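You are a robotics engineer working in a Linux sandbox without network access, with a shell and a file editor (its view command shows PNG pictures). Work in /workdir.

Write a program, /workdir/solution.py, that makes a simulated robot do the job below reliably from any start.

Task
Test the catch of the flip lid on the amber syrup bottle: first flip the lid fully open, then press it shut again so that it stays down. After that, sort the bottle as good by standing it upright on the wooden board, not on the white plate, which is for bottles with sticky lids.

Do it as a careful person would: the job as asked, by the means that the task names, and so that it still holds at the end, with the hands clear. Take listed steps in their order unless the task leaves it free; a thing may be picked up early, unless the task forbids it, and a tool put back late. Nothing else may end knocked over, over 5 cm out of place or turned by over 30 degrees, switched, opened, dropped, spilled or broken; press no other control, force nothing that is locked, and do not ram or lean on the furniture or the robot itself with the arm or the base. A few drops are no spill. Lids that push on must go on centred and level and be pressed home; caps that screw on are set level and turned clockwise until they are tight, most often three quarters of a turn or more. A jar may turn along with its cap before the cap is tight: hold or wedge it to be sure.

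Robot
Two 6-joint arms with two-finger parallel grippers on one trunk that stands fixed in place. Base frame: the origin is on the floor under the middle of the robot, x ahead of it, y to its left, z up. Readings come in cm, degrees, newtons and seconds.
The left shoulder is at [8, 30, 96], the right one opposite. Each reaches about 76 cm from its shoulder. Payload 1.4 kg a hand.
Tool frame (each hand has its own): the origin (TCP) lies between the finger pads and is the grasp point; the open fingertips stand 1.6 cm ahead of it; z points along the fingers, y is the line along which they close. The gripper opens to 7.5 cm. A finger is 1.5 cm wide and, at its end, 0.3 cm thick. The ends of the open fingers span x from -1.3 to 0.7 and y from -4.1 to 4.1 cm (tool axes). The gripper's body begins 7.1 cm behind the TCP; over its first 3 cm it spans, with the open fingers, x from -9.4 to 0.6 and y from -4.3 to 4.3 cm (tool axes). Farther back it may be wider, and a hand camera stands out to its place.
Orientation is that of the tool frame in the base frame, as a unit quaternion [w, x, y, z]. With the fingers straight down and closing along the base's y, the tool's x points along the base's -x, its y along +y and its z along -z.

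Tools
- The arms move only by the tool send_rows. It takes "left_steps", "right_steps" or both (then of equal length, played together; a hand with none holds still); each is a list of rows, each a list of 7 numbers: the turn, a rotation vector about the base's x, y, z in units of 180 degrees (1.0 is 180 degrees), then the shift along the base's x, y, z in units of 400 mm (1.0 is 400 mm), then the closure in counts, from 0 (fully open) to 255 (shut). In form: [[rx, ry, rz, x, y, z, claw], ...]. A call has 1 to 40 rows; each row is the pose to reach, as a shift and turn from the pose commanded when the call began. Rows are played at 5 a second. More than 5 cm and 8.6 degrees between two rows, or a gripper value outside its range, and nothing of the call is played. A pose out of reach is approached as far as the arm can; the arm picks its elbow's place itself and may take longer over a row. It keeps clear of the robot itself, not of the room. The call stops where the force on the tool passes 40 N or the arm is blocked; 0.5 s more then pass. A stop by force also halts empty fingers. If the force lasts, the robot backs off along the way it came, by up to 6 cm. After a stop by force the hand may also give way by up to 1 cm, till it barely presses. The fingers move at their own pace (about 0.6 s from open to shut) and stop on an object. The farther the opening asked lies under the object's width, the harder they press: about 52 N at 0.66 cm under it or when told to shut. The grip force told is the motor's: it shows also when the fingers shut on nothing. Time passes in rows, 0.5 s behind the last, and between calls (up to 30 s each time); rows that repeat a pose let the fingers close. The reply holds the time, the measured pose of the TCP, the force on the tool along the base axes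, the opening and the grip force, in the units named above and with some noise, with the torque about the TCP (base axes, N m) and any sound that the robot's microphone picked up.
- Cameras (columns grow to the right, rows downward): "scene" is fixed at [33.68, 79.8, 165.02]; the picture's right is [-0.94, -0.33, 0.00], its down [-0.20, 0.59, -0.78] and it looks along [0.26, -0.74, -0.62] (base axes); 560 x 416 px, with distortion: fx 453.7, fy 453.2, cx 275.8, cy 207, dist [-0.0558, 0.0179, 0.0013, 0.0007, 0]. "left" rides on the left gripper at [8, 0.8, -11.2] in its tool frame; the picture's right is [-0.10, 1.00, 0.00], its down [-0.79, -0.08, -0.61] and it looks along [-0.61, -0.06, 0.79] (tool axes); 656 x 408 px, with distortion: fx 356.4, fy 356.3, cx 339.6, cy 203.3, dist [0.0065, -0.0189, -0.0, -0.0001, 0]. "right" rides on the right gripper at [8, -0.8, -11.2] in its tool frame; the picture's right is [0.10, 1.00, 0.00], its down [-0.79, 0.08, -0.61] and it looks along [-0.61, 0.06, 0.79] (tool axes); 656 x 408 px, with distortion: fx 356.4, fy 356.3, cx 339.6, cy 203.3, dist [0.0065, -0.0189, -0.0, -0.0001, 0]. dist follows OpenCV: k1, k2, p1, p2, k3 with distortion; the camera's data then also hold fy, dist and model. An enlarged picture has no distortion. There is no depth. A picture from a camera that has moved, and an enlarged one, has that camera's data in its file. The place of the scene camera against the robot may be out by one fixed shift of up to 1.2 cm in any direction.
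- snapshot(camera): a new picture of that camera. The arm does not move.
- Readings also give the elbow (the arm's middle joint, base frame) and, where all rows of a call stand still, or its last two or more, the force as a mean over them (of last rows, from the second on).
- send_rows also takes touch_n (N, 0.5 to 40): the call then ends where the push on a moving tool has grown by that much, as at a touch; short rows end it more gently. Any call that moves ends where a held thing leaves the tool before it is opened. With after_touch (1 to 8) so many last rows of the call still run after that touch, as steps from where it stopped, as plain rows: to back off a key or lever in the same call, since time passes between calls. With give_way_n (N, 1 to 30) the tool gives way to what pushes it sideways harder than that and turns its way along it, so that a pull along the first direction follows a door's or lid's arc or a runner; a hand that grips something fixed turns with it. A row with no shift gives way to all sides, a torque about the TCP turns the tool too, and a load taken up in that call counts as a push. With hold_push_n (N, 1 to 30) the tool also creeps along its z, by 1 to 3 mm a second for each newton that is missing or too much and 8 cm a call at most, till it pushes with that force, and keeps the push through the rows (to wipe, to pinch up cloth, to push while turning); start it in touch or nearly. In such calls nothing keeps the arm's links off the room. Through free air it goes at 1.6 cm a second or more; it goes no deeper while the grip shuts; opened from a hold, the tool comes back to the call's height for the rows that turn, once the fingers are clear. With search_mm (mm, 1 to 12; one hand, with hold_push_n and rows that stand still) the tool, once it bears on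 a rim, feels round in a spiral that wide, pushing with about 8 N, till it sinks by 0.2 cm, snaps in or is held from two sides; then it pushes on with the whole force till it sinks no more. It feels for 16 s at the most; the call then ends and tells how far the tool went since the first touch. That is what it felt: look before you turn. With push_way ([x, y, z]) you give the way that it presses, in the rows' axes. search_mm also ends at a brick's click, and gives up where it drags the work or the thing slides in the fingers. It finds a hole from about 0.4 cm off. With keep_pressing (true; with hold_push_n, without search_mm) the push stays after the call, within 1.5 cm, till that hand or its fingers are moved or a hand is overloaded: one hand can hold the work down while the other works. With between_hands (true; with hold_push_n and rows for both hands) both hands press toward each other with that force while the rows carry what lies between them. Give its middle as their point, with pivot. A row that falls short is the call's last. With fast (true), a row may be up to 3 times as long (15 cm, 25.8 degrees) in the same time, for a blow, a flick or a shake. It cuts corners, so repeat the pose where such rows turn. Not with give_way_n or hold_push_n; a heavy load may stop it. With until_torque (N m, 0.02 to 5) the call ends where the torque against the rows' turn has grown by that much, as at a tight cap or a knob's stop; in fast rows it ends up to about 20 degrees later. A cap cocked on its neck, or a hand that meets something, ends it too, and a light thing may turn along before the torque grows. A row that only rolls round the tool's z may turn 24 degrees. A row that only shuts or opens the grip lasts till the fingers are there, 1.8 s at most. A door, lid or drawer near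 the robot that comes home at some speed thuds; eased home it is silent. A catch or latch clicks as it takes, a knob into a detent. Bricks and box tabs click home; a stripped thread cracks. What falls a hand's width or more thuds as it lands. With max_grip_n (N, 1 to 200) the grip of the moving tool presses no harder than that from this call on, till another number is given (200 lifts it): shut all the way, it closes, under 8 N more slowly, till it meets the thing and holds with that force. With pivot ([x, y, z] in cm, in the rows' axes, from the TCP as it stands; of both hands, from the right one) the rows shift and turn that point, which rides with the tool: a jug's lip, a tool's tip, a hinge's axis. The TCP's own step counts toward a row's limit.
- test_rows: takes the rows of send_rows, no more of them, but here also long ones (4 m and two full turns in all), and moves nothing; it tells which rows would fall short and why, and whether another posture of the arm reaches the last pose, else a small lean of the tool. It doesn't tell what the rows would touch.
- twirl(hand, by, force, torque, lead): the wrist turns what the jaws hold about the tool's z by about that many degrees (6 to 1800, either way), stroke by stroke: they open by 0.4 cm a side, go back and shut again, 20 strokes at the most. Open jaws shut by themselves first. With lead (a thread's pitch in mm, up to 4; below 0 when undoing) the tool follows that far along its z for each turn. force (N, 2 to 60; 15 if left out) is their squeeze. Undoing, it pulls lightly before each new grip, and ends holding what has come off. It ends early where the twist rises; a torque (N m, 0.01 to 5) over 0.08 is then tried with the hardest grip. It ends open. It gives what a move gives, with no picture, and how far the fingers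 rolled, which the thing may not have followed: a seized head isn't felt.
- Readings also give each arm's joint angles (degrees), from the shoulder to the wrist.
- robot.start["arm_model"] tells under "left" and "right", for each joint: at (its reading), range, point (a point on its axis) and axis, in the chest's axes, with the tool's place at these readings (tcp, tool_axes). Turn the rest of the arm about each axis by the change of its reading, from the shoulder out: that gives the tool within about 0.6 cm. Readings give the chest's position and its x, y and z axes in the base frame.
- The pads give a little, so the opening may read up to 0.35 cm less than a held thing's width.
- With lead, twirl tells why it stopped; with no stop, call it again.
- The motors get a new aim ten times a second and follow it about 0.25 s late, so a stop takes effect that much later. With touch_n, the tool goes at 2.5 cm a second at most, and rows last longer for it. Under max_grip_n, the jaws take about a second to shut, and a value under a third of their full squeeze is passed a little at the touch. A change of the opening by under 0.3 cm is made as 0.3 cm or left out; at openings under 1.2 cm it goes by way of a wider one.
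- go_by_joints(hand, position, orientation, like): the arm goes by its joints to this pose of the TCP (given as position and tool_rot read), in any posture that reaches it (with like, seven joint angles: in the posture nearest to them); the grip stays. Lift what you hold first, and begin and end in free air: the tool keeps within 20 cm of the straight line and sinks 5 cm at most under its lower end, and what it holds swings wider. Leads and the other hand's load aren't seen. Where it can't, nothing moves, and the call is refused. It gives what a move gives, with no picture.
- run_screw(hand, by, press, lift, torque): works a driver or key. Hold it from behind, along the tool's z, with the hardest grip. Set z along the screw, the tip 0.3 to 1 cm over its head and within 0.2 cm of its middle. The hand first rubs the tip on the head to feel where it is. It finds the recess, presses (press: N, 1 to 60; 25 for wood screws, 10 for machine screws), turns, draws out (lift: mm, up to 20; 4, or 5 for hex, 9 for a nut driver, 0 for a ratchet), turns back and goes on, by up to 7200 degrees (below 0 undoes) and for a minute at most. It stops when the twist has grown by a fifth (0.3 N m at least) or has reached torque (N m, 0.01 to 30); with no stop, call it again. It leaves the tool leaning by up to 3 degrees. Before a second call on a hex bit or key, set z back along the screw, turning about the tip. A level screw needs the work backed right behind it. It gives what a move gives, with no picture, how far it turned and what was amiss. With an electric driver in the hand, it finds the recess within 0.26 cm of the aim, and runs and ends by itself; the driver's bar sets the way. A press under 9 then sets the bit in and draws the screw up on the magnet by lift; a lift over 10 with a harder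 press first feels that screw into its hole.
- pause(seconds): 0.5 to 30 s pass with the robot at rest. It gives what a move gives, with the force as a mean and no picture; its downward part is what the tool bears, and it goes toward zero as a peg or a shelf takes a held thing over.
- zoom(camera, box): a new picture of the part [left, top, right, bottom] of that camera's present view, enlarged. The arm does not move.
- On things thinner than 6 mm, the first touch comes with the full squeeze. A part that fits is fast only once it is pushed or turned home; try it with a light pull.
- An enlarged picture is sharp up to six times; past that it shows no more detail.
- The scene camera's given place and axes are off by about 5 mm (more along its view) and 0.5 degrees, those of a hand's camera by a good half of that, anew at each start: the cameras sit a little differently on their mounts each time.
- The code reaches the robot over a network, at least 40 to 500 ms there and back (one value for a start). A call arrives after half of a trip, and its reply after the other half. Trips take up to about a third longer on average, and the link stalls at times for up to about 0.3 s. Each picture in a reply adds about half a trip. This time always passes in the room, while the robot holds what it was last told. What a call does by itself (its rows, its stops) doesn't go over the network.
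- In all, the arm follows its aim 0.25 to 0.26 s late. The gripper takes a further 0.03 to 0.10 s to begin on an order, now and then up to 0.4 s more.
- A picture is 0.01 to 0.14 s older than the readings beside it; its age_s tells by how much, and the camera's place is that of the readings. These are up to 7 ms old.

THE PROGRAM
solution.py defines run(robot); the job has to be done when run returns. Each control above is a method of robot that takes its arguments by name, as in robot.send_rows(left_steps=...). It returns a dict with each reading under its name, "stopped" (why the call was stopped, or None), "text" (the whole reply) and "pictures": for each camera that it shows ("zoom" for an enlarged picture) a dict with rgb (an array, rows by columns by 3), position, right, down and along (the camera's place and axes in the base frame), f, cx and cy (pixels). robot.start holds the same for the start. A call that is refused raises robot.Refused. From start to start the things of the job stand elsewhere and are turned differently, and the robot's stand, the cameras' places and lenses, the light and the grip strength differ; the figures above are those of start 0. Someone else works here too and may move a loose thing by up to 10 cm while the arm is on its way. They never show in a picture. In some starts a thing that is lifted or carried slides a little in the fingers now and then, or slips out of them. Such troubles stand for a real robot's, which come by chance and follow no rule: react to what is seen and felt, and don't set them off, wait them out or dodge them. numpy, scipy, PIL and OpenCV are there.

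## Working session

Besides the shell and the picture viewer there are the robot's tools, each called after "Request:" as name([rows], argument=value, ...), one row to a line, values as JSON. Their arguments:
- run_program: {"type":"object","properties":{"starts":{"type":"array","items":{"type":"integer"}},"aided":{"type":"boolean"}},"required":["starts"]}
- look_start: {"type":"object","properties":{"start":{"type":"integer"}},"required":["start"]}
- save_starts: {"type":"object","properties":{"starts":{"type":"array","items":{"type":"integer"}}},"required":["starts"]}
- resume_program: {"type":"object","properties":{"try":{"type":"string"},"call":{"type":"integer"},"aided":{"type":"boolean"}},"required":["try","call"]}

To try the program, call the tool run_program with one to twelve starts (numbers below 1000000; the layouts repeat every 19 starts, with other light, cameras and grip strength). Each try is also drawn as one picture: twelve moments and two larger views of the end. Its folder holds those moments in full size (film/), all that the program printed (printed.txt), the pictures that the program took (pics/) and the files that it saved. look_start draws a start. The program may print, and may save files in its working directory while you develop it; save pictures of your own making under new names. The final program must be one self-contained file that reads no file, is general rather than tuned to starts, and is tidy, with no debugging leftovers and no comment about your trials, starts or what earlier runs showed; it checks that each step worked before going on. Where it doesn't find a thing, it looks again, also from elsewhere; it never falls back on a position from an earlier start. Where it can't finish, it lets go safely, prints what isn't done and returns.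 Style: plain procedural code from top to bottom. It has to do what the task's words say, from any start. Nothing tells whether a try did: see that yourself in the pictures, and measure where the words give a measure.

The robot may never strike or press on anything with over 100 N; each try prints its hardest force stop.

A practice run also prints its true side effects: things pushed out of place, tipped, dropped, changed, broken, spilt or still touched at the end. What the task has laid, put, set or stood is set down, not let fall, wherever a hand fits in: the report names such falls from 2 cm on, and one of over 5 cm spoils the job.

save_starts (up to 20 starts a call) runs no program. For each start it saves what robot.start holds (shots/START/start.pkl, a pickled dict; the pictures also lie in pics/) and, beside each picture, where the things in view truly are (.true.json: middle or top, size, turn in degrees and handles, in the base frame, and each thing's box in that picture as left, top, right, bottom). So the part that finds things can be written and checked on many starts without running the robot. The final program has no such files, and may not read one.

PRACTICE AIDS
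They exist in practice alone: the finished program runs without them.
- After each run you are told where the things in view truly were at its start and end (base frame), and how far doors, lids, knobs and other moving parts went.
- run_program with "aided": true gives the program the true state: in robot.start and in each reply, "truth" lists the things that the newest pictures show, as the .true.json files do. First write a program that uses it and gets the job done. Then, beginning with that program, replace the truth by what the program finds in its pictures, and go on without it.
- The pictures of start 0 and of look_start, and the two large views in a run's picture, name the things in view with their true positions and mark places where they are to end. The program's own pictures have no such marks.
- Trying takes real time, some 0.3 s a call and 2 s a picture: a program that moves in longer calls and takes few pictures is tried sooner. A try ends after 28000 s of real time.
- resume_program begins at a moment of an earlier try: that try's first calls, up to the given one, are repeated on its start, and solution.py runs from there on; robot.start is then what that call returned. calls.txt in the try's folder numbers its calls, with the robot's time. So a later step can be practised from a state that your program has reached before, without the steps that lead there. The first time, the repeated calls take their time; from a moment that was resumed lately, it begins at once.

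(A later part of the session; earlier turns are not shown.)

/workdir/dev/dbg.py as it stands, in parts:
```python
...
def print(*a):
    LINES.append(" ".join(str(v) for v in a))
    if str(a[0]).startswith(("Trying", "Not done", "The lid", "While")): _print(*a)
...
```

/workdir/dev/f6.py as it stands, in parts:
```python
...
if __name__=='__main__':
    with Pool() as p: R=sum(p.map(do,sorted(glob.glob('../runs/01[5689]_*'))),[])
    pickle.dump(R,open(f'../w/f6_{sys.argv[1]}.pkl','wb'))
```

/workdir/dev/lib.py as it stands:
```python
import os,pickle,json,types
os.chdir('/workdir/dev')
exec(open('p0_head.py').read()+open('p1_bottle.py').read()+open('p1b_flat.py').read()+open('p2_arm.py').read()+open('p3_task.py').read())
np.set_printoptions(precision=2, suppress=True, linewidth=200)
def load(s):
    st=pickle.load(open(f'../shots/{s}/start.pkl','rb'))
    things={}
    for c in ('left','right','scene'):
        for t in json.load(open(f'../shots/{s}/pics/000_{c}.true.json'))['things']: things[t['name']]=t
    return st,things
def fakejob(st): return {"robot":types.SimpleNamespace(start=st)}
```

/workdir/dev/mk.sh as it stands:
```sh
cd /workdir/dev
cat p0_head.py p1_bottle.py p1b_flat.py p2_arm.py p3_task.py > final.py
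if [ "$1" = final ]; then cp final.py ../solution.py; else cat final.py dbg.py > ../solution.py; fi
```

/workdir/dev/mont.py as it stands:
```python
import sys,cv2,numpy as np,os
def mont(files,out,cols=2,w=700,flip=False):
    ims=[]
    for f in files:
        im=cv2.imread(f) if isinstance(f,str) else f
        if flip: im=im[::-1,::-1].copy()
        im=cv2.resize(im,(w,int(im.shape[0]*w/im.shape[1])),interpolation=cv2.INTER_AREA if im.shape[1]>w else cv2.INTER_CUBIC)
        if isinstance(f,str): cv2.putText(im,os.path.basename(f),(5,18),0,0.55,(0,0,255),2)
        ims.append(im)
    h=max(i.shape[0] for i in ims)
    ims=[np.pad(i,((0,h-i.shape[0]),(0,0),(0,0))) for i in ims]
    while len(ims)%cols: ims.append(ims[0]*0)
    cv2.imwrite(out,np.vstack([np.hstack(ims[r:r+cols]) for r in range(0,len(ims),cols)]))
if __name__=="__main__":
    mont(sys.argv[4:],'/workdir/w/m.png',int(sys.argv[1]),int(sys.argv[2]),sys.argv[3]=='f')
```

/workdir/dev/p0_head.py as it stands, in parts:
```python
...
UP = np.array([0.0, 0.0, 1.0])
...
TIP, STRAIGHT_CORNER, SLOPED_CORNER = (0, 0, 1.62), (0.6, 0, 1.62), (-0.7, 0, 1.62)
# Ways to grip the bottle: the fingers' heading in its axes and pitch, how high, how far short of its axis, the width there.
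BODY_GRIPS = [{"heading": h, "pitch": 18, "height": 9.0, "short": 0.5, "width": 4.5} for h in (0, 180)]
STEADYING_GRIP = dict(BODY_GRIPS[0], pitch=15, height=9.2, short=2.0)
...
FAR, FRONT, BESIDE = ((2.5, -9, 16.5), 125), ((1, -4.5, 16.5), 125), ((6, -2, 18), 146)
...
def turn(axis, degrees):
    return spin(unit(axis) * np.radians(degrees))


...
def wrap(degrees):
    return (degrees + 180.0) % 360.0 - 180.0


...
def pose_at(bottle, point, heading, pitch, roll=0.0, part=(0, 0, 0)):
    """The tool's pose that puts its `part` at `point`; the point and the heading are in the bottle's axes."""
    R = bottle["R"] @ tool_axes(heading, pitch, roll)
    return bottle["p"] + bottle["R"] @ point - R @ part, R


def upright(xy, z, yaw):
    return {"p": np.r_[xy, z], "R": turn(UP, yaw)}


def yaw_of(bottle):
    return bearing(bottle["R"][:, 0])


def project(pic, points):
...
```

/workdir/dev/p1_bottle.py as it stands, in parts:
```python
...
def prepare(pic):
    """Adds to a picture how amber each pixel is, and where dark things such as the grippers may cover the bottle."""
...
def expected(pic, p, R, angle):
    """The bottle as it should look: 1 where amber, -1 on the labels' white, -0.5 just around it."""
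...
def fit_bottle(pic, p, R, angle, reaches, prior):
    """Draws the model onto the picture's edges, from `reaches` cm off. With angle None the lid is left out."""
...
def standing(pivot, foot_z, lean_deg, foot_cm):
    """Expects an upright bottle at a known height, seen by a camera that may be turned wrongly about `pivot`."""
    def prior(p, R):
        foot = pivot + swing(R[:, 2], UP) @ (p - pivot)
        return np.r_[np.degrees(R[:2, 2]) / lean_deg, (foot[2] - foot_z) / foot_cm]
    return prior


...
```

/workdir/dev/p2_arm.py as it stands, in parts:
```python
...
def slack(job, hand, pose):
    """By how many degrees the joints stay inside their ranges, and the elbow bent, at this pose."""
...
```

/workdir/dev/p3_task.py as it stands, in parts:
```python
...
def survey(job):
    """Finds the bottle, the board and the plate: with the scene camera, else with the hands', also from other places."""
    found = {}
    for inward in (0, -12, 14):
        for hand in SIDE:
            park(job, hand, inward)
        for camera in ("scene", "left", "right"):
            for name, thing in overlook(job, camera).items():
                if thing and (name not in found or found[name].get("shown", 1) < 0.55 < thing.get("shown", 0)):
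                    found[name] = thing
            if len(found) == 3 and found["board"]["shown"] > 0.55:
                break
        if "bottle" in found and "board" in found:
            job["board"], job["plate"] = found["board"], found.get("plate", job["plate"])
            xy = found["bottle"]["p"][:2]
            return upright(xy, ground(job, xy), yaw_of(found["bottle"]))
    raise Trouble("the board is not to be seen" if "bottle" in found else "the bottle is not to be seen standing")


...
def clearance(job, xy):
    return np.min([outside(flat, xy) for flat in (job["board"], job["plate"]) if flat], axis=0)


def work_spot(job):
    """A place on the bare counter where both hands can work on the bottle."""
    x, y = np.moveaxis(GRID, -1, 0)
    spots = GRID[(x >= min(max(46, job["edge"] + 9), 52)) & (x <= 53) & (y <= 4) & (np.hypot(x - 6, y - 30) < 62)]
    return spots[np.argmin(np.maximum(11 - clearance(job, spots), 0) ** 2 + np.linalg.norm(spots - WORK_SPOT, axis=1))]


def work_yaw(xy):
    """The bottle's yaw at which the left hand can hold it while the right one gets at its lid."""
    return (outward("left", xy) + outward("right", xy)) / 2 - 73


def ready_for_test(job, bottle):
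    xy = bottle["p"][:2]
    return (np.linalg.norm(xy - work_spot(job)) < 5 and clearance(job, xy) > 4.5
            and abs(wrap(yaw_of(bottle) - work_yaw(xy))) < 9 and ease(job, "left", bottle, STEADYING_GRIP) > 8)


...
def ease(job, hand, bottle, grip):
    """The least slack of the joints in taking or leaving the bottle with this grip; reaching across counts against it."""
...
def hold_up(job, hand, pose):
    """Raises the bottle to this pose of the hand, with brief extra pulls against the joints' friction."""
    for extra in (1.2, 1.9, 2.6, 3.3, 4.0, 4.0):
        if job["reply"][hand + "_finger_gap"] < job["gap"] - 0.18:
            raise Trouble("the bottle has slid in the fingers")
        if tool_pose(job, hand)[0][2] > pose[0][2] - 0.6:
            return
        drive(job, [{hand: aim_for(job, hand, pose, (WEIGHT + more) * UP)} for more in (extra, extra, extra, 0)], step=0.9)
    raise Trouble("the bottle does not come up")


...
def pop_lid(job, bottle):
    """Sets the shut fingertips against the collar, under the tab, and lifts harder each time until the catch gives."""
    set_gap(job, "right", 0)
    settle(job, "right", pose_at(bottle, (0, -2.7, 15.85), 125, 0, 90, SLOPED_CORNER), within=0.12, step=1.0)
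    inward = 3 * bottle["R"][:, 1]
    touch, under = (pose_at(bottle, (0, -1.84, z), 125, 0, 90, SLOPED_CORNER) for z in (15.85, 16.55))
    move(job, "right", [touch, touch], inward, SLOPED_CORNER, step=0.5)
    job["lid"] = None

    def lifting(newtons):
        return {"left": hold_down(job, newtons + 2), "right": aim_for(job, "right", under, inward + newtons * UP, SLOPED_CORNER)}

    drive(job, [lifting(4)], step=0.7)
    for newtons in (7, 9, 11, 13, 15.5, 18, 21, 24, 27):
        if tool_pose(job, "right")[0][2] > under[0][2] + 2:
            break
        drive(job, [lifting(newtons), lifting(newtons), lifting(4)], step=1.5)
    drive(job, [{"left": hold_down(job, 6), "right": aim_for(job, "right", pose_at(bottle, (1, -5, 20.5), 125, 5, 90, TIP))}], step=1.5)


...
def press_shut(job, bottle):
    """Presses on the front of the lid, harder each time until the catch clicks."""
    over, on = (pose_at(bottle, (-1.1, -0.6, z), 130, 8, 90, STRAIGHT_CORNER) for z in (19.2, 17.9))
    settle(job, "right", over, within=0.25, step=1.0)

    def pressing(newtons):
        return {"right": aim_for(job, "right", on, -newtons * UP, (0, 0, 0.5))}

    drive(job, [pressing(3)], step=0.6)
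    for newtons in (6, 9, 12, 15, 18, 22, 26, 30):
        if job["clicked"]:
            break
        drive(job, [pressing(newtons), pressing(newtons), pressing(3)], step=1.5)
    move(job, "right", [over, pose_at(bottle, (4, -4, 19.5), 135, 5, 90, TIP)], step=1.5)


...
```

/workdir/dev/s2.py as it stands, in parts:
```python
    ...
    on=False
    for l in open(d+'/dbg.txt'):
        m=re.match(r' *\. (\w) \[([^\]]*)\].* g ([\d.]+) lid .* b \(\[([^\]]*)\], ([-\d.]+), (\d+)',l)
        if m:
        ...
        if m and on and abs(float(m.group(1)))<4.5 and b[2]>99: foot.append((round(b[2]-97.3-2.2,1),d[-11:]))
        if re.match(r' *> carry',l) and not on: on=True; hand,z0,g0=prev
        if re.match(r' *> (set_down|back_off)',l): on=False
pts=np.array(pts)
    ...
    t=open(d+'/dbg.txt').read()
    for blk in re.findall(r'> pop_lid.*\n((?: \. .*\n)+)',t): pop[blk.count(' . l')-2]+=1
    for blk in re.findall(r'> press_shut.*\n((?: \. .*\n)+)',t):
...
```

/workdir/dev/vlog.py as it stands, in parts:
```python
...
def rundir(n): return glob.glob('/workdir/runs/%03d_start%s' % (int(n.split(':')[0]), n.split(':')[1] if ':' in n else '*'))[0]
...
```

```bash
cd /workdir/runs; grep -E "^ *< (survey|plan_shift|take|look_close)|^ *picture .* (left|right|scene)$" 018_start58/dbg.txt | grep -v "^  picture" | sed -n 22,52p | cut -c1-150 | sed "s/'pitch.*}//"; cd ../dev; python3 - <<'E'
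import re,glob,numpy as np
from lib import *
st,_=load(0); job=fakejob(st)
# true yaw relative to the work yaw at the start of the lid test, and what the right hand saw
rows=[]
for d in sorted(glob.glob('../runs/01[5689]_*')):
    t=open(d+'/dbg.txt').read()
    if '> pop_lid' not in t: continue
    pre=t[:t.index('> pop_lid')]
    sv=re.findall(r'< survey \[([^\]]*)\] yaw (\S+)',pre)[-1]; lc=re.findall(r'< look_close \[([^\]]*)\] yaw (\S+)',pre)[-2]
    xy=np.array(lc[0].split(),float); b=upright(xy[:2],xy[2],float(lc[1]))
    sl=[max(slack(job,'right',pose_at(b,v[0],v[1]-l,0,90,SLOPED_CORNER)) for l in (0,4,8)) for v in (FAR,FRONT,BESIDE)]
    sh=min(slack(job,'right',pose_at(b,p,145,10,90,STRAIGHT_CORNER)) for p in ((4.8,3,15),(-0.3,6.1,15),(-0.9,-0.6,18)))
    rows.append((round(wrap(float(sv[1])-work_yaw(np.array(sv[0].split(),float)))),round(wrap(yaw_of(b)-work_yaw(xy))),round(min(sl)),round(sh)))
print(sorted(rows,key=lambda r:r[1]))
for xy in ([47,-6],[46,-16],[46,3]):
  xy=np.array(xy,float)
  for off in (-24,-16,-8,0,8,12,16,20):
    b=upright(xy,89,work_yaw(xy)+off)
    print(xy,off,'left %.0f'%ease(job,'left',b,STEADYING_GRIP),'looks',[round(max(slack(job,'right',pose_at(b,v[0],v[1]-l,0,90,SLOPED_CORNER)) for l in (0,4,8))) for v in (FAR,FRONT,BESIDE)],'shut',[round(slack(job,'right',pose_at(b,p,145,10,90,STRAIGHT_CORNER))) for p in ((4.8,3,15),(-0.3,6.1,15),(-0.9,-0.6,18))])
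E
```

```text
 < look_close [49.34 -6.46 87.34] yaw 24 up [ 0. -0.] score 0.74 shown 0.86 edges 0.69 lid 0.00 lean [ 2.77 -3.48  0.  ]
< take [49.34 -6.46 87.34] yaw 24 up [ 0. -0.] score 0.74 shown 0.86 edges 0.69 lid 0.00 
 picture 17 scene
 picture 18 scene
 picture 19 left
< survey [49.   -4.66 89.  ] yaw -23 up [0. 0.]  board [65.  17.5] 24 0.91 plate [ 59.5 -33.5] 0 0.93 edge 30.5
< plan_shift left {'heading': 0,  [47. -6. 89.] yaw -78 up [0. 0.]  
 < look_close [45.3  -5.57 90.63] yaw -21 up [-0.  0.] score 0.71 shown 0.88 edges 0.55 lid 0.00 lean [ 5.88 -0.46 -0.  ]
< take [45.3  -5.57 90.63] yaw -21 up [-0.  0.] score 0.71 shown 0.88 edges 0.55 lid 0.00 
 picture 22 scene
 picture 23 scene
 picture 24 left
< survey [52.22 -6.74 89.  ] yaw -76 up [0. 0.]  board [66.  16.5] 24 0.92 plate [ 59.5 -33.5] 0 0.93 edge 30.5
< plan_shift left {'heading': 0,  [47. -6. 89.] yaw -78 up [0. 0.]  
 < look_close [47.38 -6.31 89.9 ] yaw -76 up [0. 0.] score 0.68 shown 0.91 edges 0.56 lid 0.00 lean [ 1.83 -0.85  0.01]
< take [47.38 -6.31 89.9 ] yaw -76 up [0. 0.] score 0.68 shown 0.91 edges 0.56 lid 0.00 
 picture 27 scene
 picture 28 scene
 picture 29 left
< survey [50.82 -5.7  89.  ] yaw -79 up [0. 0.]  board [65. 18.] 24 0.89 plate [ 59.5 -33.5] 0 0.93 edge 30.5
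 < look_close [46.86 -6.07 89.31] yaw -78 up [0. 0.] score 0.67 shown 0.85 edges 0.43 lid 0.00 lean [ 1.09 -0.57  0.  ]
< take [46.86 -6.07 89.31] yaw -78 up [0. 0.] score 0.67 shown 0.85 edges 0.43 lid 0.00 
 picture 32 right
< look_close [50.04 -5.58 87.32] yaw -79 up [0. 0.] score 0.80 shown 0.91 edges 0.68 lid 0.00 lean [ 1.86 -2.27  0.  ]
 picture 33 right
< look_close [49.82 -5.66 87.78] yaw -81 up [ 0. -0.] score 0.93 shown 0.91 edges 0.65 lid 0.00 lean [ 1.37 -2.4   0.01]
 picture 34 right
< look_close [49.9  -5.7  87.22] yaw -79 up [-0.  0.] score 0.79 shown 0.86 edges 0.68 lid 0.00 lean [ 2.47 -2.14 -0.01]
 picture 35 right
< look_close [49.97 -5.57 87.18] yaw -78 up [-0. -0.] score 0.78 shown 0.88 edges 0.64 lid 74.00 lean [ 2.14 -1.68 -0.02]
 picture 36 right
[(-4, -7, 17, 32), (-4, -6, 10, 31), (-4, -6, 17, 31), (-3, -5, 17, 30), (-2, -5, 19, 30), (-2, -4, 18, 29), (-3, -4, 18, 30), (-1, -3, 22, 28), (-2, -3, 12, 25), (0, -3, 16, 28), (1, -3, 19, 28), (-4, -2, 15, 27), (-3, -2, 16, 28), (1, -2, 19, 27), (-1, -2, 18, 27), (-1, -1, 14, 25), (-1, -1, 21, 26), (0, -1, 13, 26), (-1, -1, 14, 24), (3, -1, 20, 26), (-1, -1, 18, 26), (1, -1, 23, 25), (2, -1, 20, 26), (0, -1, 24, 26), (-7, 0, 13, 24), (0, 0, 21, 25), (-5, 0, 14, 23), (0, 0, 21, 28), (1, 0, 22, 25), (0, 0, 21, 27), (-1, 0, 18, 26), (2, 1, 22, 25), (-3, 1, 17, 24), (-1, 1, 17, 24), (1, 1, 14, 22), (1, 1, 22, 24), (1, 2, 20, 25), (4, 2, 18, 23), (-2, 2, 17, 24), (1, 2, 15, 21), (0, 3, 19, 22), (4, 3, 22, 20), (3, 4, 15, 19), (1, 4, 19, 22), (7, 5, 19, 21), (1, 5, 20, 21), (0, 6, 17, 19), (6, 6, 17, 17)]
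[47. -6.] -24 left -99 looks [16, 23, 28] shut [36, 34, 33]
[47. -6.] -16 left 7 looks [14, 23, 28] shut [39, 37, 35]
[47. -6.] -8 left 24 looks [15, 25, 28] shut [33, 39, 39]
[47. -6.] 0 left 32 looks [19, 28, 28] shut [25, 32, 32]
[47. -6.] 8 left 34 looks [24, 28, 20] shut [18, 25, 24]
[47. -6.] 12 left 35 looks [28, 28, 15] shut [15, 21, 20]
[47. -6.] 16 left 35 looks [28, 28, 11] shut [13, 18, 16]
[47. -6.] 20 left 36 looks [28, 28, 7] shut [10, 15, 13]
[ 46. -16.] -24 left -99 looks [7, 13, 21] shut [36, 35, 34]
[ 46. -16.] -16 left -99 looks [6, 13, 27] shut [36, 38, 37]
[ 46. -16.] -8 left 11 looks [8, 16, 28] shut [27, 35, 37]
[ 46. -16.] 0 left 30 looks [11, 19, 22] shut [20, 28, 27]
[ 46. -16.] 8 left 32 looks [17, 24, 13] shut [14, 21, 19]
[ 46. -16.] 12 left 33 looks [20, 27, 9] shut [12, 18, 16]
[ 46. -16.] 16 left 33 looks [21, 27, 6] shut [10, 15, 13]
[ 46. -16.] 20 left 34 looks [20, 28, 2] shut [8, 12, 10]
[46.  3.] -24 left -4 looks [24, 28, 28] shut [35, 33, 32]
[46.  3.] -16 left 12 looks [22, 28, 28] shut [37, 36, 35]
[46.  3.] -8 left 23 looks [23, 28, 28] shut [36, 38, 38]
[46.  3.] 0 left 31 looks [27, 28, 28] shut [28, 35, 35]
[46.  3.] 8 left 33 looks [28, 28, 24] shut [21, 27, 27]
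[46.  3.] 12 left 34 looks [28, 28, 19] shut [18, 24, 23]
[46.  3.] 16 left 34 looks [28, 28, 15] shut [15, 20, 19]
[46.  3.] 20 left 33 looks [28, 28, 11] shut [12, 17, 15]
```

```bash
cd /workdir/dev; python3 - <<'E'
import re,glob,numpy as np,collections
c=collections.Counter()
for d in sorted(glob.glob('../runs/01[4689]_*')):
    on=False
    for l in open(d+'/dbg.txt'):
        m=re.match(r' *\. (\w) \[([^\]]*)\].* g ([\d.]+)',l)
        if m:
            g=float(m.group(3))
            if on and m.group(1)==hand: c[('B' if g0>4.2 else 'C',round(g-g0,2))]+=1
            prev=(m.group(1),g)
        if re.match(r' *> carry',l) and not on: on=True; hand,g0=prev
        if re.match(r' *> (set_down|back_off)',l): on=False
print(sorted(c.items()))
s=open('p0_head.py').read()
s=s.replace('"pitch": 18, "height": 9.0,','"pitch": 18, "height": 9.7,')
open('p0_head.py','w').write(s)
s=open('p3_task.py').read()
s=s.replace('job["gap"] - 0.18','job["gap"] - 0.11')
s=s.replace('("scene", "left", "right"):','("scene", "right", "left"):')
s=s.replace('''    return (np.linalg.norm(xy - work_spot(job)) < 5 and clearance(job, xy) > 4.5
            and abs(wrap(yaw_of(bottle) - work_yaw(xy))) < 9 and''','''    return (np.linalg.norm(xy - work_spot(job)) < 7 and clearance(job, xy) > 4.5
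            and -10 < wrap(yaw_of(bottle) - work_yaw(xy)) < 12 and''')
s=s.replace('(7, 9, 11, 13, 15.5, 18, 21, 24, 27)','(7, 9, 11, 13, 15.5, 18, 21, 24, 27, 31)').replace('(6, 9, 12, 15, 18, 22, 26, 30)','(6, 9, 12, 15, 18, 22, 26, 30, 35)')
open('p3_task.py','w').write(s)
E
diff old018/p3_task.py p3_task.py | grep -c '^>'; bash mk.sh; python3 -m py_compile ../solution.py && echo ok
```

```text
[(('B', -0.68), 1), (('B', -0.66), 1), (('B', -0.64), 1), (('B', -0.51), 1), (('B', -0.46), 1), (('B', -0.34), 1), (('B', -0.33), 1), (('B', -0.26), 1), (('B', -0.05), 2), (('B', -0.04), 1), (('B', -0.03), 10), (('B', -0.02), 10), (('B', -0.01), 26), (('B', 0.0), 607), (('B', 0.03), 1), (('C', -3.72), 2), (('C', -3.7), 1), (('C', -3.69), 3), (('C', -3.67), 1), (('C', -0.1), 2), (('C', -0.08), 2), (('C', -0.05), 8), (('C', -0.03), 7), (('C', -0.02), 14), (('C', -0.01), 19), (('C', 0.0), 148)]
38
ok
```

Request:
run_program(starts=[65,66,67,68,69,70,71,72,73,74,75,76], aided=true)

```text
start 65: the program ran to its end; ended at 201 s after 134 calls; force stops 0; side effects: none; picture: runs/020_start65/film.png
truly, at the start (base frame, cm): cane syrup bottle flip lid middle [54.0, 5.2, 106.1], turned to -0.0 degrees (shut 0.0, open 150.0); cane syrup bottle middle [54.0, 5.2, 97.3], turned -48.0 degrees; cutting board middle [68.2, 35.1, 90.1], turned -1.0 degrees; side plate middle [60.0, -23.7, 90.0], turned 0.0 degrees; dish cabinet drawer middle [54.2, 2.5, 76.2], slid to 0.0 (shut 0.0, open 39.0)
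truly, at the end (base frame, cm): cane syrup bottle flip lid middle [71.8, 36.6, 108.3], turned to -0.0 degrees (shut 0.0, open 150.0); cane syrup bottle middle [71.8, 36.6, 99.5], turned 5.0 degrees; cutting board middle [68.2, 35.1, 90.1], turned -1.0 degrees; side plate middle [60.0, -23.7, 90.0], turned 0.0 degrees
truly, parts that move: cane syrup bottle flip lid turns from 0 (shut) to 150 (open) degrees: -0 at the start, -0 to 150 on the way, -0 at the end; dish cabinet drawer slides from 0 (shut) to 390 (open) mm: 0 at the start, 0 to 0 on the way, 0 at the end
The lid was flipped open and pressed shut, and the bottle stands on the board.

start 66: the program ran to its end; ended at 243 s after 142 calls; force stops 0; side effects: none; picture: runs/020_start66/film.png
truly, at the start (base frame, cm): cane syrup bottle flip lid middle [66.3, -0.1, 106.1], turned to -0.0 degrees (shut 0.0, open 150.0); cane syrup bottle middle [66.3, -0.1, 97.3], turned -29.0 degrees; cutting board middle [68.0, 25.8, 90.1], turned 64.0 degrees; side plate middle [60.0, -25.1, 90.0], turned 0.0 degrees; dish cabinet drawer middle [54.2, 7.5, 76.2], slid to 0.0 (shut 0.0, open 39.0)
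truly, at the end (base frame, cm): cane syrup bottle flip lid middle [67.3, 25.0, 108.3], turned to -0.0 degrees (shut 0.0, open 150.0); cane syrup bottle middle [67.4, 25.0, 99.5], turned -4.0 degrees; cutting board middle [68.0, 25.8, 90.1], turned 64.0 degrees; side plate middle [60.0, -25.1, 90.0], turned 0.0 degrees
truly, parts that move: cane syrup bottle flip lid turns from 0 (shut) to 150 (open) degrees: -0 at the start, -0 to 150 on the way, -0 at the end; dish cabinet drawer slides from 0 (shut) to 390 (open) mm: 0 at the start, 0 to 0 on the way, 0 at the end
The lid was flipped open and pressed shut, and the bottle stands on the board.

start 67: the program ran to its end; ended at 214 s after 126 calls; force stops 0; side effects: none; picture: runs/020_start67/film.png
truly, at the start (base frame, cm): cane syrup bottle flip lid middle [45.5, -2.6, 106.1], turned to -0.0 degrees (shut 0.0, open 150.0); cane syrup bottle middle [45.5, -2.6, 97.3], turned -20.0 degrees; cutting board middle [53.9, 22.4, 90.1], turned -58.0 degrees; side plate middle [60.0, -20.7, 90.0], turned 0.0 degrees; dish cabinet drawer middle [54.2, 2.5, 76.2], slid to 0.0 (shut 0.0, open 39.0)
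truly, at the end (base frame, cm): cane syrup bottle flip lid middle [54.3, 23.1, 108.3], turned to -0.0 degrees (shut 0.0, open 150.0); cane syrup bottle middle [54.3, 23.1, 99.5], turned -5.0 degrees; cutting board middle [53.9, 22.4, 90.1], turned -58.0 degrees; side plate middle [60.0, -20.7, 90.0], turned 0.0 degrees
truly, parts that move: cane syrup bottle flip lid turns from 0 (shut) to 150 (open) degrees: -0 at the start, -0 to 150 on the way, -0 at the end; dish cabinet drawer slides from 0 (shut) to 390 (open) mm: 0 at the start, 0 to 0 on the way, 0 at the end
The lid was flipped open and pressed shut, and the bottle stands on the board.

start 68: the program ran to its end; ended at 249 s after 130 calls; force stops 0; side effects: none; picture: runs/020_start68/film.png
truly, at the start (base frame, cm): cane syrup bottle flip lid middle [57.9, -20.5, 106.1], turned to -0.0 degrees (shut 0.0, open 150.0); cane syrup bottle middle [57.9, -20.5, 97.3], turned -49.0 degrees; cutting board middle [58.6, 7.6, 90.1], turned -85.0 degrees; side plate middle [55.3, -39.0, 90.0], turned 0.0 degrees; dish cabinet drawer middle [54.2, -2.5, 76.2], slid to 0.0 (shut 0.0, open 39.0)
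truly, at the end (base frame, cm): cane syrup bottle flip lid middle [59.0, 8.5, 108.3], turned to -0.0 degrees (shut 0.0, open 150.0); cane syrup bottle middle [59.0, 8.6, 99.5], turned -22.0 degrees; cutting board middle [58.6, 7.6, 90.1], turned -85.0 degrees; side plate middle [55.3, -39.0, 90.0], turned 0.0 degrees
truly, parts that move: cane syrup bottle flip lid turns from 0 (shut) to 150 (open) degrees: -0 at the start, -0 to 150 on the way, -0 at the end; dish cabinet drawer slides from 0 (shut) to 390 (open) mm: 0 at the start, 0 to 0 on the way, 0 at the end
The lid was flipped open and pressed shut, and the bottle stands on the board.

start 69: the program ran to its end; ended at 753 s after 413 calls; force stops 0; side effects: none; picture: runs/020_start69/film.png
truly, at the start (base frame, cm): cane syrup bottle flip lid middle [62.3, -13.5, 106.1], turned to -0.0 degrees (shut 0.0, open 150.0); cane syrup bottle middle [62.3, -13.5, 97.3], turned -31.0 degrees; cutting board middle [56.6, 24.5, 90.1], turned 107.0 degrees; side plate middle [55.0, -34.0, 90.0], turned 0.0 degrees; dish cabinet drawer middle [54.2, 2.5, 76.2], slid to 0.0 (shut 0.0, open 39.0)
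truly, at the end (base frame, cm): cane syrup bottle flip lid middle [46.8, -5.9, 106.1], turned to -0.0 degrees (shut 0.0, open 150.0); cane syrup bottle middle [46.8, -5.9, 97.3], turned -77.0 degrees; cutting board middle [56.6, 24.5, 90.1], turned 107.0 degrees; side plate middle [55.0, -34.0, 90.0], turned 0.0 degrees
truly, parts that move: cane syrup bottle flip lid turns from 0 (shut) to 150 (open) degrees: -0 at the start, -0 to 150 on the way, -0 at the end; dish cabinet drawer slides from 0 (shut) to 390 (open) mm: 0 at the start, 0 to 0 on the way, 0 at the end
Trying again: the bottle stands elsewhere now
Trying again: the bottle stands elsewhere now
Trying again: the bottle stands elsewhere now
Trying again: the bottle stands elsewhere now
Not done: standing the bottle on the board

start 70: the program ran to its end; ended at 245 s after 157 calls; force stops 0; side effects: none; picture: runs/020_start70/film.png
truly, at the start (base frame, cm): cane syrup bottle flip lid middle [59.2, -3.2, 106.1], turned to -0.0 degrees (shut 0.0, open 150.0); cane syrup bottle middle [59.2, -3.2, 97.3], turned 50.0 degrees; cutting board middle [55.7, 24.4, 90.1], turned -68.0 degrees; side plate middle [60.0, -29.2, 90.0], turned 0.0 degrees; dish cabinet drawer middle [54.2, -2.5, 76.2], slid to 0.0 (shut 0.0, open 39.0)
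truly, at the end (base frame, cm): cane syrup bottle flip lid middle [57.1, 24.9, 108.3], turned to -0.0 degrees (shut 0.0, open 150.0); cane syrup bottle middle [57.2, 25.0, 99.5], turned -12.0 degrees; cutting board middle [55.7, 24.4, 90.1], turned -68.0 degrees; side plate middle [60.0, -29.2, 90.0], turned 0.0 degrees
truly, parts that move: cane syrup bottle flip lid turns from 0 (shut) to 150 (open) degrees: -0 at the start, -0 to 150 on the way, -0 at the end; dish cabinet drawer slides from 0 (shut) to 390 (open) mm: 0 at the start, 0 to 0 on the way, 0 at the end
The lid was flipped open and pressed shut, and the bottle stands on the board.

start 71: the program ran to its end; ended at 355 s after 179 calls; force stops 0; side effects: none; picture: runs/020_start71/film.png
truly, at the start (base frame, cm): cane syrup bottle flip lid middle [45.4, -20.5, 106.1], turned to -0.0 degrees (shut 0.0, open 150.0); cane syrup bottle middle [45.4, -20.5, 97.3], turned 79.0 degrees; cutting board middle [57.5, 16.5, 90.1], turned -128.0 degrees; side plate middle [48.3, -39.0, 90.0], turned 0.0 degrees; dish cabinet drawer middle [54.2, -2.5, 76.2], slid to 0.0 (shut 0.0, open 39.0)
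truly, at the end (base frame, cm): cane syrup bottle flip lid middle [57.8, 17.4, 108.3], turned to -0.0 degrees (shut 0.0, open 150.0); cane syrup bottle middle [57.8, 17.4, 99.5], turned -16.0 degrees; cutting board middle [57.5, 16.5, 90.1], turned -128.0 degrees; side plate middle [48.3, -39.0, 90.0], turned 0.0 degrees
truly, parts that move: cane syrup bottle flip lid turns from 0 (shut) to 150 (open) degrees: -0 at the start, -0 to 150 on the way, -0 at the end; dish cabinet drawer slides from 0 (shut) to 390 (open) mm: 0 at the start, 0 to 0 on the way, 0 at the end
The lid was flipped open and pressed shut, and the bottle stands on the board.

start 72: the program ran to its end; ended at 283 s after 156 calls; force stops 0; side effects: none; picture: runs/020_start72/film.png
truly, at the start (base frame, cm): cane syrup bottle flip lid middle [51.9, -8.2, 106.1], turned to -0.0 degrees (shut 0.0, open 150.0); cane syrup bottle middle [51.9, -8.2, 97.3], turned 84.0 degrees; cutting board middle [50.4, 16.1, 90.1], turned 120.0 degrees; side plate middle [48.2, -34.0, 90.0], turned 0.0 degrees; dish cabinet drawer middle [49.2, 2.5, 76.2], slid to 0.0 (shut 0.0, open 39.0)
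truly, at the end (base frame, cm): cane syrup bottle flip lid middle [51.6, 17.3, 108.3], turned to -0.0 degrees (shut 0.0, open 150.0); cane syrup bottle middle [51.6, 17.3, 99.5], turned -14.0 degrees; cutting board middle [50.4, 16.1, 90.1], turned 120.0 degrees; side plate middle [48.2, -34.0, 90.0], turned 0.0 degrees
truly, parts that move: cane syrup bottle flip lid turns from 0 (shut) to 150 (open) degrees: -0 at the start, -0 to 150 on the way, -0 at the end; dish cabinet drawer slides from 0 (shut) to 390 (open) mm: 0 at the start, 0 to 0 on the way, 0 at the end
The lid was flipped open and pressed shut, and the bottle stands on the board.

start 73: the program ran to its end; ended at 217 s after 134 calls; force stops 0; side effects: none; picture: runs/020_start73/film.png
truly, at the start (base frame, cm): cane syrup bottle flip lid middle [54.9, 6.2, 106.1], turned to -0.0 degrees (shut 0.0, open 150.0); cane syrup bottle middle [54.9, 6.2, 97.3], turned -5.0 degrees; cutting board middle [65.3, 29.6, 90.1], turned -72.0 degrees; dish cabinet drawer middle [49.2, 7.5, 76.2], slid to 0.0 (shut 0.0, open 39.0); side plate middle [55.0, -20.9, 90.0], turned 0.0 degrees
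truly, at the end (base frame, cm): cane syrup bottle flip lid middle [66.3, 31.2, 108.3], turned to -0.0 degrees (shut 0.0, open 150.0); cane syrup bottle middle [66.3, 31.2, 99.5], turned 0.0 degrees; cutting board middle [65.3, 29.6, 90.1], turned -72.0 degrees; side plate middle [55.0, -20.9, 90.0], turned 0.0 degrees
truly, parts that move: cane syrup bottle flip lid turns from 0 (shut) to 150 (open) degrees: -0 at the start, -0 to 150 on the way, -0 at the end; dish cabinet drawer slides from 0 (shut) to 390 (open) mm: 0 at the start, 0 to 0 on the way, 0 at the end
The lid was flipped open and pressed shut, and the bottle stands on the board.

start 74: the program ran to its end; ended at 319 s after 174 calls; force stops 0; side effects: none; picture: runs/020_start74/film.png
truly, at the start (base frame, cm): cane syrup bottle flip lid middle [51.5, -16.3, 106.1], turned to -0.0 degrees (shut 0.0, open 150.0); cane syrup bottle middle [51.5, -16.3, 97.3], turned 125.0 degrees; cutting board middle [61.1, 12.3, 90.1], turned 15.0 degrees; side plate middle [60.0, -34.2, 90.0], turned 0.0 degrees; dish cabinet drawer middle [54.2, -2.5, 76.2], slid to 0.0 (shut 0.0, open 39.0)
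truly, at the end (base frame, cm): cane syrup bottle flip lid middle [60.5, 11.3, 108.3], turned to -0.0 degrees (shut 0.0, open 150.0); cane syrup bottle middle [60.5, 11.3, 99.5], turned -17.0 degrees; cutting board middle [61.1, 12.3, 90.1], turned 15.0 degrees; side plate middle [60.0, -34.2, 90.0], turned 0.0 degrees
truly, parts that move: cane syrup bottle flip lid turns from 0 (shut) to 150 (open) degrees: -0 at the start, -0 to 150 on the way, -0 at the end; dish cabinet drawer slides from 0 (shut) to 390 (open) mm: 0 at the start, 0 to 0 on the way, 0 at the end
The lid was flipped open and pressed shut, and the bottle stands on the board.

start 75: the program ran to its end; ended at 207 s after 128 calls; force stops 0; side effects: none; picture: runs/020_start75/film.png
truly, at the start (base frame, cm): cane syrup bottle flip lid middle [59.7, 0.6, 106.1], turned to -0.0 degrees (shut 0.0, open 150.0); cane syrup bottle middle [59.7, 0.6, 97.3], turned -8.0 degrees; cutting board middle [71.0, 30.4, 90.1], turned 92.0 degrees; side plate middle [60.0, -23.1, 90.0], turned 0.0 degrees; dish cabinet drawer middle [54.2, 2.5, 76.2], slid to 0.0 (shut 0.0, open 39.0)
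truly, at the end (base frame, cm): cane syrup bottle flip lid middle [70.9, 31.1, 108.3], turned to -0.0 degrees (shut 0.0, open 150.0); cane syrup bottle middle [70.9, 31.2, 99.5], turned 1.0 degrees; cutting board middle [71.0, 30.4, 90.1], turned 92.0 degrees; side plate middle [60.0, -23.1, 90.0], turned 0.0 degrees
truly, parts that move: cane syrup bottle flip lid turns from 0 (shut) to 150 (open) degrees: -0 at the start, -0 to 150 on the way, -0 at the end; dish cabinet drawer slides from 0 (shut) to 390 (open) mm: 0 at the start, 0 to 0 on the way, 0 at the end
The lid was flipped open and pressed shut, and the bottle stands on the board.

start 76: the program ran to its end; ended at 290 s after 174 calls; force stops 0; side effects: none; picture: runs/020_start76/film.png
truly, at the start (base frame, cm): cane syrup bottle flip lid middle [61.3, -3.2, 106.1], turned to -0.0 degrees (shut 0.0, open 150.0); cane syrup bottle middle [61.3, -3.2, 97.3], turned 38.0 degrees; cutting board middle [59.1, 26.1, 90.1], turned -116.0 degrees; dish cabinet drawer middle [54.2, 7.5, 76.2], slid to 0.0 (shut 0.0, open 39.0); side plate middle [70.0, -29.0, 90.0], turned 0.0 degrees
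truly, at the end (base frame, cm): cane syrup bottle flip lid middle [58.4, 26.9, 108.3], turned to -0.0 degrees (shut 0.0, open 150.0); cane syrup bottle middle [58.4, 26.9, 99.5], turned -5.0 degrees; cutting board middle [59.1, 26.1, 90.1], turned -116.0 degrees
truly, parts that move: cane syrup bottle flip lid turns from 0 (shut) to 150 (open) degrees: -0 at the start, -0 to 150 on the way, -0 at the end; dish cabinet drawer slides from 0 (shut) to 390 (open) mm: 0 at the start, 0 to 0 on the way, 0 at the end
Trying again: the bottle has slid in the fingers
The lid was flipped open and pressed shut, and the bottle stands on the board.
```

```bash
cd /workdir/runs; grep -E "^ *< (survey|plan_shift|look )|^ picture .* (left|right|scene)$|Trying|> pop" 020_start69/dbg.txt | cut -c1-140 | sed "s/'pitch.*}//; s/plate.*//; s/up \[[^]]*\]//" | tr '\n' '~' | sed 's/~ picture/ pic/g' | tr '~' '\n' | head -60
```

```text
 picture 0 scene
< survey [ 62.25 -12.46  89.  ] yaw -31   board [56.5 26. ] 108 0.73 
< plan_shift left {'heading': 0,  [47. -6. 89.] yaw -78   
 < look [ 63.27 -13.52  89.19] yaw -31  score 0.81 shown 1.00 edges 0.72 lid 0.00 lean [ 0.03 -2.8   0.  ]
Trying again: the bottle stands elsewhere now pic 2 scene
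< survey [ 62.22 -12.52  89.  ] yaw -31   board [56.5 26. ] 108 0.73 
< plan_shift right {'heading': 90,  [47. -6. 89.] yaw -78   
 < look [ 62.5  -13.22  89.07] yaw -28  score 0.90 shown 1.00 edges 0.76 lid 0.00 lean [-1.01  2.02  0.  ] pic 4 right pic 5 scene pic 6 scene
< survey [45.49 -7.   89.  ] yaw 102   board [56.5 26. ] 108 0.63 
< plan_shift left {'heading': 180,  [47. -6. 89.] yaw -178   
 < look [46.61 -6.79 89.1 ] yaw 103  score 0.80 shown 1.00 edges 0.57 lid 0.00 lean [-1.89 -3.55  0.  ] pic 8 left pic 9 scene pic 10 scene pic 11 right
< survey [46.5  -3.13 89.  ] yaw -0   board [57. 26.] 108 0.66 
< plan_shift left {'heading': 0,  [47. -6. 89.] yaw -78   
 < look [45.76 -5.04 88.79] yaw -0  score 0.80 shown 1.00 edges 0.70 lid 0.00 lean [ 0.38 -0.31  0.  ] pic 13 left pic 14 scene pic 15 scene
< survey [46.28 -4.95 89.  ] yaw 105   board [56.5 26. ] 108 0.63 
< plan_shift left {'heading': 180,  [47. -6. 89.] yaw -178   
 < look [46.89 -5.54 88.63] yaw 109  score 0.77 shown 1.00 edges 0.53 lid 0.00 lean [-0.39 -1.93  0.  ] pic 17 left pic 18 scene pic 19 scene pic 20 right
< survey [46.32 -4.16 89.  ] yaw -3   board [56.5 26. ] 108 0.65 
< plan_shift left {'heading': 0,  [47. -6. 89.] yaw -78   
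 < look [46.61 -5.48 89.14] yaw -2  score 0.83 shown 1.00 edges 0.72 lid 0.00 lean [ 0.71 -1.56  0.  ] pic 22 left pic 23 scene pic 24 scene
< survey [46.32 -4.94 89.  ] yaw 106   board [56.5 26. ] 108 0.63 
< plan_shift left {'heading': 180,  [47. -6. 89.] yaw -178   
 < look [46.93 -5.87 89.12] yaw 101  score 0.74 shown 1.00 edges 0.51 lid 0.00 lean [-2.   -2.31  0.  ] pic 26 left pic 27 scene pic 28 scene pic 29 right pic 30 left
< survey [47.63 -5.72 89.  ] yaw -1   board [57. 26.] 108 0.64 
< plan_shift left {'heading': 0,  [47. -6. 89.] yaw -78   
 < look [47.17 -4.89 89.21] yaw -4  score 0.85 shown 1.00 edges 0.68 lid 0.00 lean [ 0.9  -1.71  0.  ] pic 32 left pic 33 scene pic 34 scene
< survey [45.68 -7.4  89.  ] yaw 102   board [56.5 26. ] 108 0.64 
< plan_shift left {'heading': 180,  [47. -6. 89.] yaw -178   
 < look [47.16 -6.26 88.66] yaw 108  score 0.79 shown 1.00 edges 0.57 lid 0.00 lean [-0.6  -1.79  0.  ] pic 36 left pic 37 scene pic 38 scene pic 39 right
< survey [46.57 -3.2  89.  ] yaw 0   board [57. 26.] 108 0.66 
< plan_shift left {'heading': 0,  [47. -6. 89.] yaw -78   
 < look [46.16 -5.42 88.93] yaw -0  score 0.82 shown 1.00 edges 0.72 lid 0.00 lean [ 0.64 -0.65  0.  ] pic 41 left pic 42 scene pic 43 scene
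< survey [46.38 -4.89 89.  ] yaw 102   board [56.5 26. ] 108 0.64 
< plan_shift left {'heading': 180,  [47. -6. 89.] yaw -178   
 < look [46.89 -5.6  88.69] yaw 100  score 0.76 shown 1.00 edges 0.53 lid 0.00 lean [-0.56 -2.34  0.  ] pic 45 left pic 46 scene pic 47 scene pic 48 right pic 49 left
< survey [47.82 -6.05 89.  ] yaw 1   board [56.5 26. ] 108 0.64 
< plan_shift left {'heading': 0,  [47. -6. 89.] yaw -78   
 < look [47.34 -5.38 89.27] yaw -3  score 0.85 shown 1.00 edges 0.67 lid 0.00 lean [ 0.93 -1.68  0.  ] pic 51 left pic 52 scene pic 53 scene
< survey [46.43 -5.25 89.  ] yaw 102   board [56.5 26. ] 108 0.64 
< plan_shift left {'heading': 180,  [47. -6. 89.] yaw -178   
 < look [46.97 -6.1  88.64] yaw 98  score 0.77 shown 1.00 edges 0.52 lid 0.00 lean [-0.42 -2.22  0.  ] pic 55 left pic 56 scene pic 57 scene pic 58 right
< survey [46.75 -3.48 89.  ] yaw -4   board [57. 26.] 108 0.65 
< plan_shift left {'heading': 0,  [47. -6. 89.] yaw -78   
 < look [46.77 -5.06 88.86] yaw -4  score 0.83 shown 1.00 edges 0.71 lid 0.00 lean [ 0.7  -0.78  0.  ] pic 60 left pic 61 scene pic 62 scene
< survey [46.39 -4.99 89.  ] yaw 105   board [56.5 26. ] 108 0.64 
< plan_shift left {'heading': 180,  [47. -6. 89.] yaw -178   
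 < look [47.15 -6.39 88.65] yaw 119  score 0.72 shown 1.00 edges 0.56 lid 0.00 lean [-0.62 -0.97  0.  ] pic 64 left
 < look [47.09 -5.62 88.87] yaw 131  score 0.74 shown 1.00 edges 0.59 lid 0.00 lean [-1.51 -1.86  0.  ]
Trying again: the bottle stands elsewhere now pic 66 scene
< survey [46.35 -5.08 89.  ] yaw 104   board [57. 26.] 108 0.64 
< plan_shift right {'heading': 242,  [47. -6. 89.] yaw -168   
 < look [46.94 -5.2  89.07] yaw -78  score 0.88 shown 1.00 edges 0.74 lid 0.00 lean [-1.   -0.03  0.  ]
Trying again: the bottle stands elsewhere now pic 68 scene
< survey [46.37 -4.98 89.  ] yaw 108   board [56.5 26. ] 108 0.64 
 < look [46.93 -5.88 89.17] yaw -77  score 0.82 shown 1.00 edges 0.66 lid 0.00 lean [-2.28 -2.44  0.  ] pic 70 left
> pop_lid t=646.4 pic 77 scene
< survey [46.56 -5.11 89.  ] yaw 106   board [56.5 26. ] 108 0.64 
< plan_shift left {'heading': 256,  [47. -6. 89.] yaw 22   
 < look [47.74 -5.33 88.9 ] yaw -78  score 0.89 shown 1.00 edges 0.72 lid 0.00 lean [ 1.03 -0.2   0.  ]
Trying again: the bottle stands elsewhere now
```

```bash
cd /workdir/dev; python3 - <<'E'
from vlog import *
L=pickle.load(open(rundir('020:69')+'/log.pkl','rb'))
ims=[]
for i in (6,7):
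    e=L[i]; pic=prepare(e['pic']); f=e['fit']
    c=project(pic,f['p']+9*UP).astype(int); r=45 if i==6 else 130
    prior=standing(pic['position'],89.5,0.7 if i==6 else 4,1.5)
    for add in (0,180):
        g=fit_bottle(pic,f['p'],f['R']@turn(UP,add),0.0,(1.1,0.5,0.2),prior); print(i,round(yaw_of(g)),g['score'],g['shown'],g['edges'])
    im=pic['rgb'][:,:,::-1][max(c[1]-r,0):c[1]+r,max(c[0]-r,0):c[0]+r]; ex=expected(pic,f['p'],f['R'],0.0)[max(c[1]-r,0):c[1]+r,max(c[0]-r,0):c[0]+r]
    ev=pic['evidence'][max(c[1]-r,0):c[1]+r,max(c[0]-r,0):c[0]+r]
    for x in (im,np.dstack([(ev*127+128).astype(np.uint8)]*3),np.dstack([(ex*127+128).astype(np.uint8)]*3)): ims.append(cv2.resize(np.ascontiguousarray(x),(400,400),interpolation=cv2.INTER_NEAREST))
mont(ims,'../w/m.png',3,400)
E
```

```text
6 103 0.7293562 1.0 0.6486467428250009
6 -79 0.63037145 1.0 0.6686564117511413
7 116 0.7348064 1.0 0.5551812633328929
7 -78 0.8422572 1.0 0.6494450232493777
```

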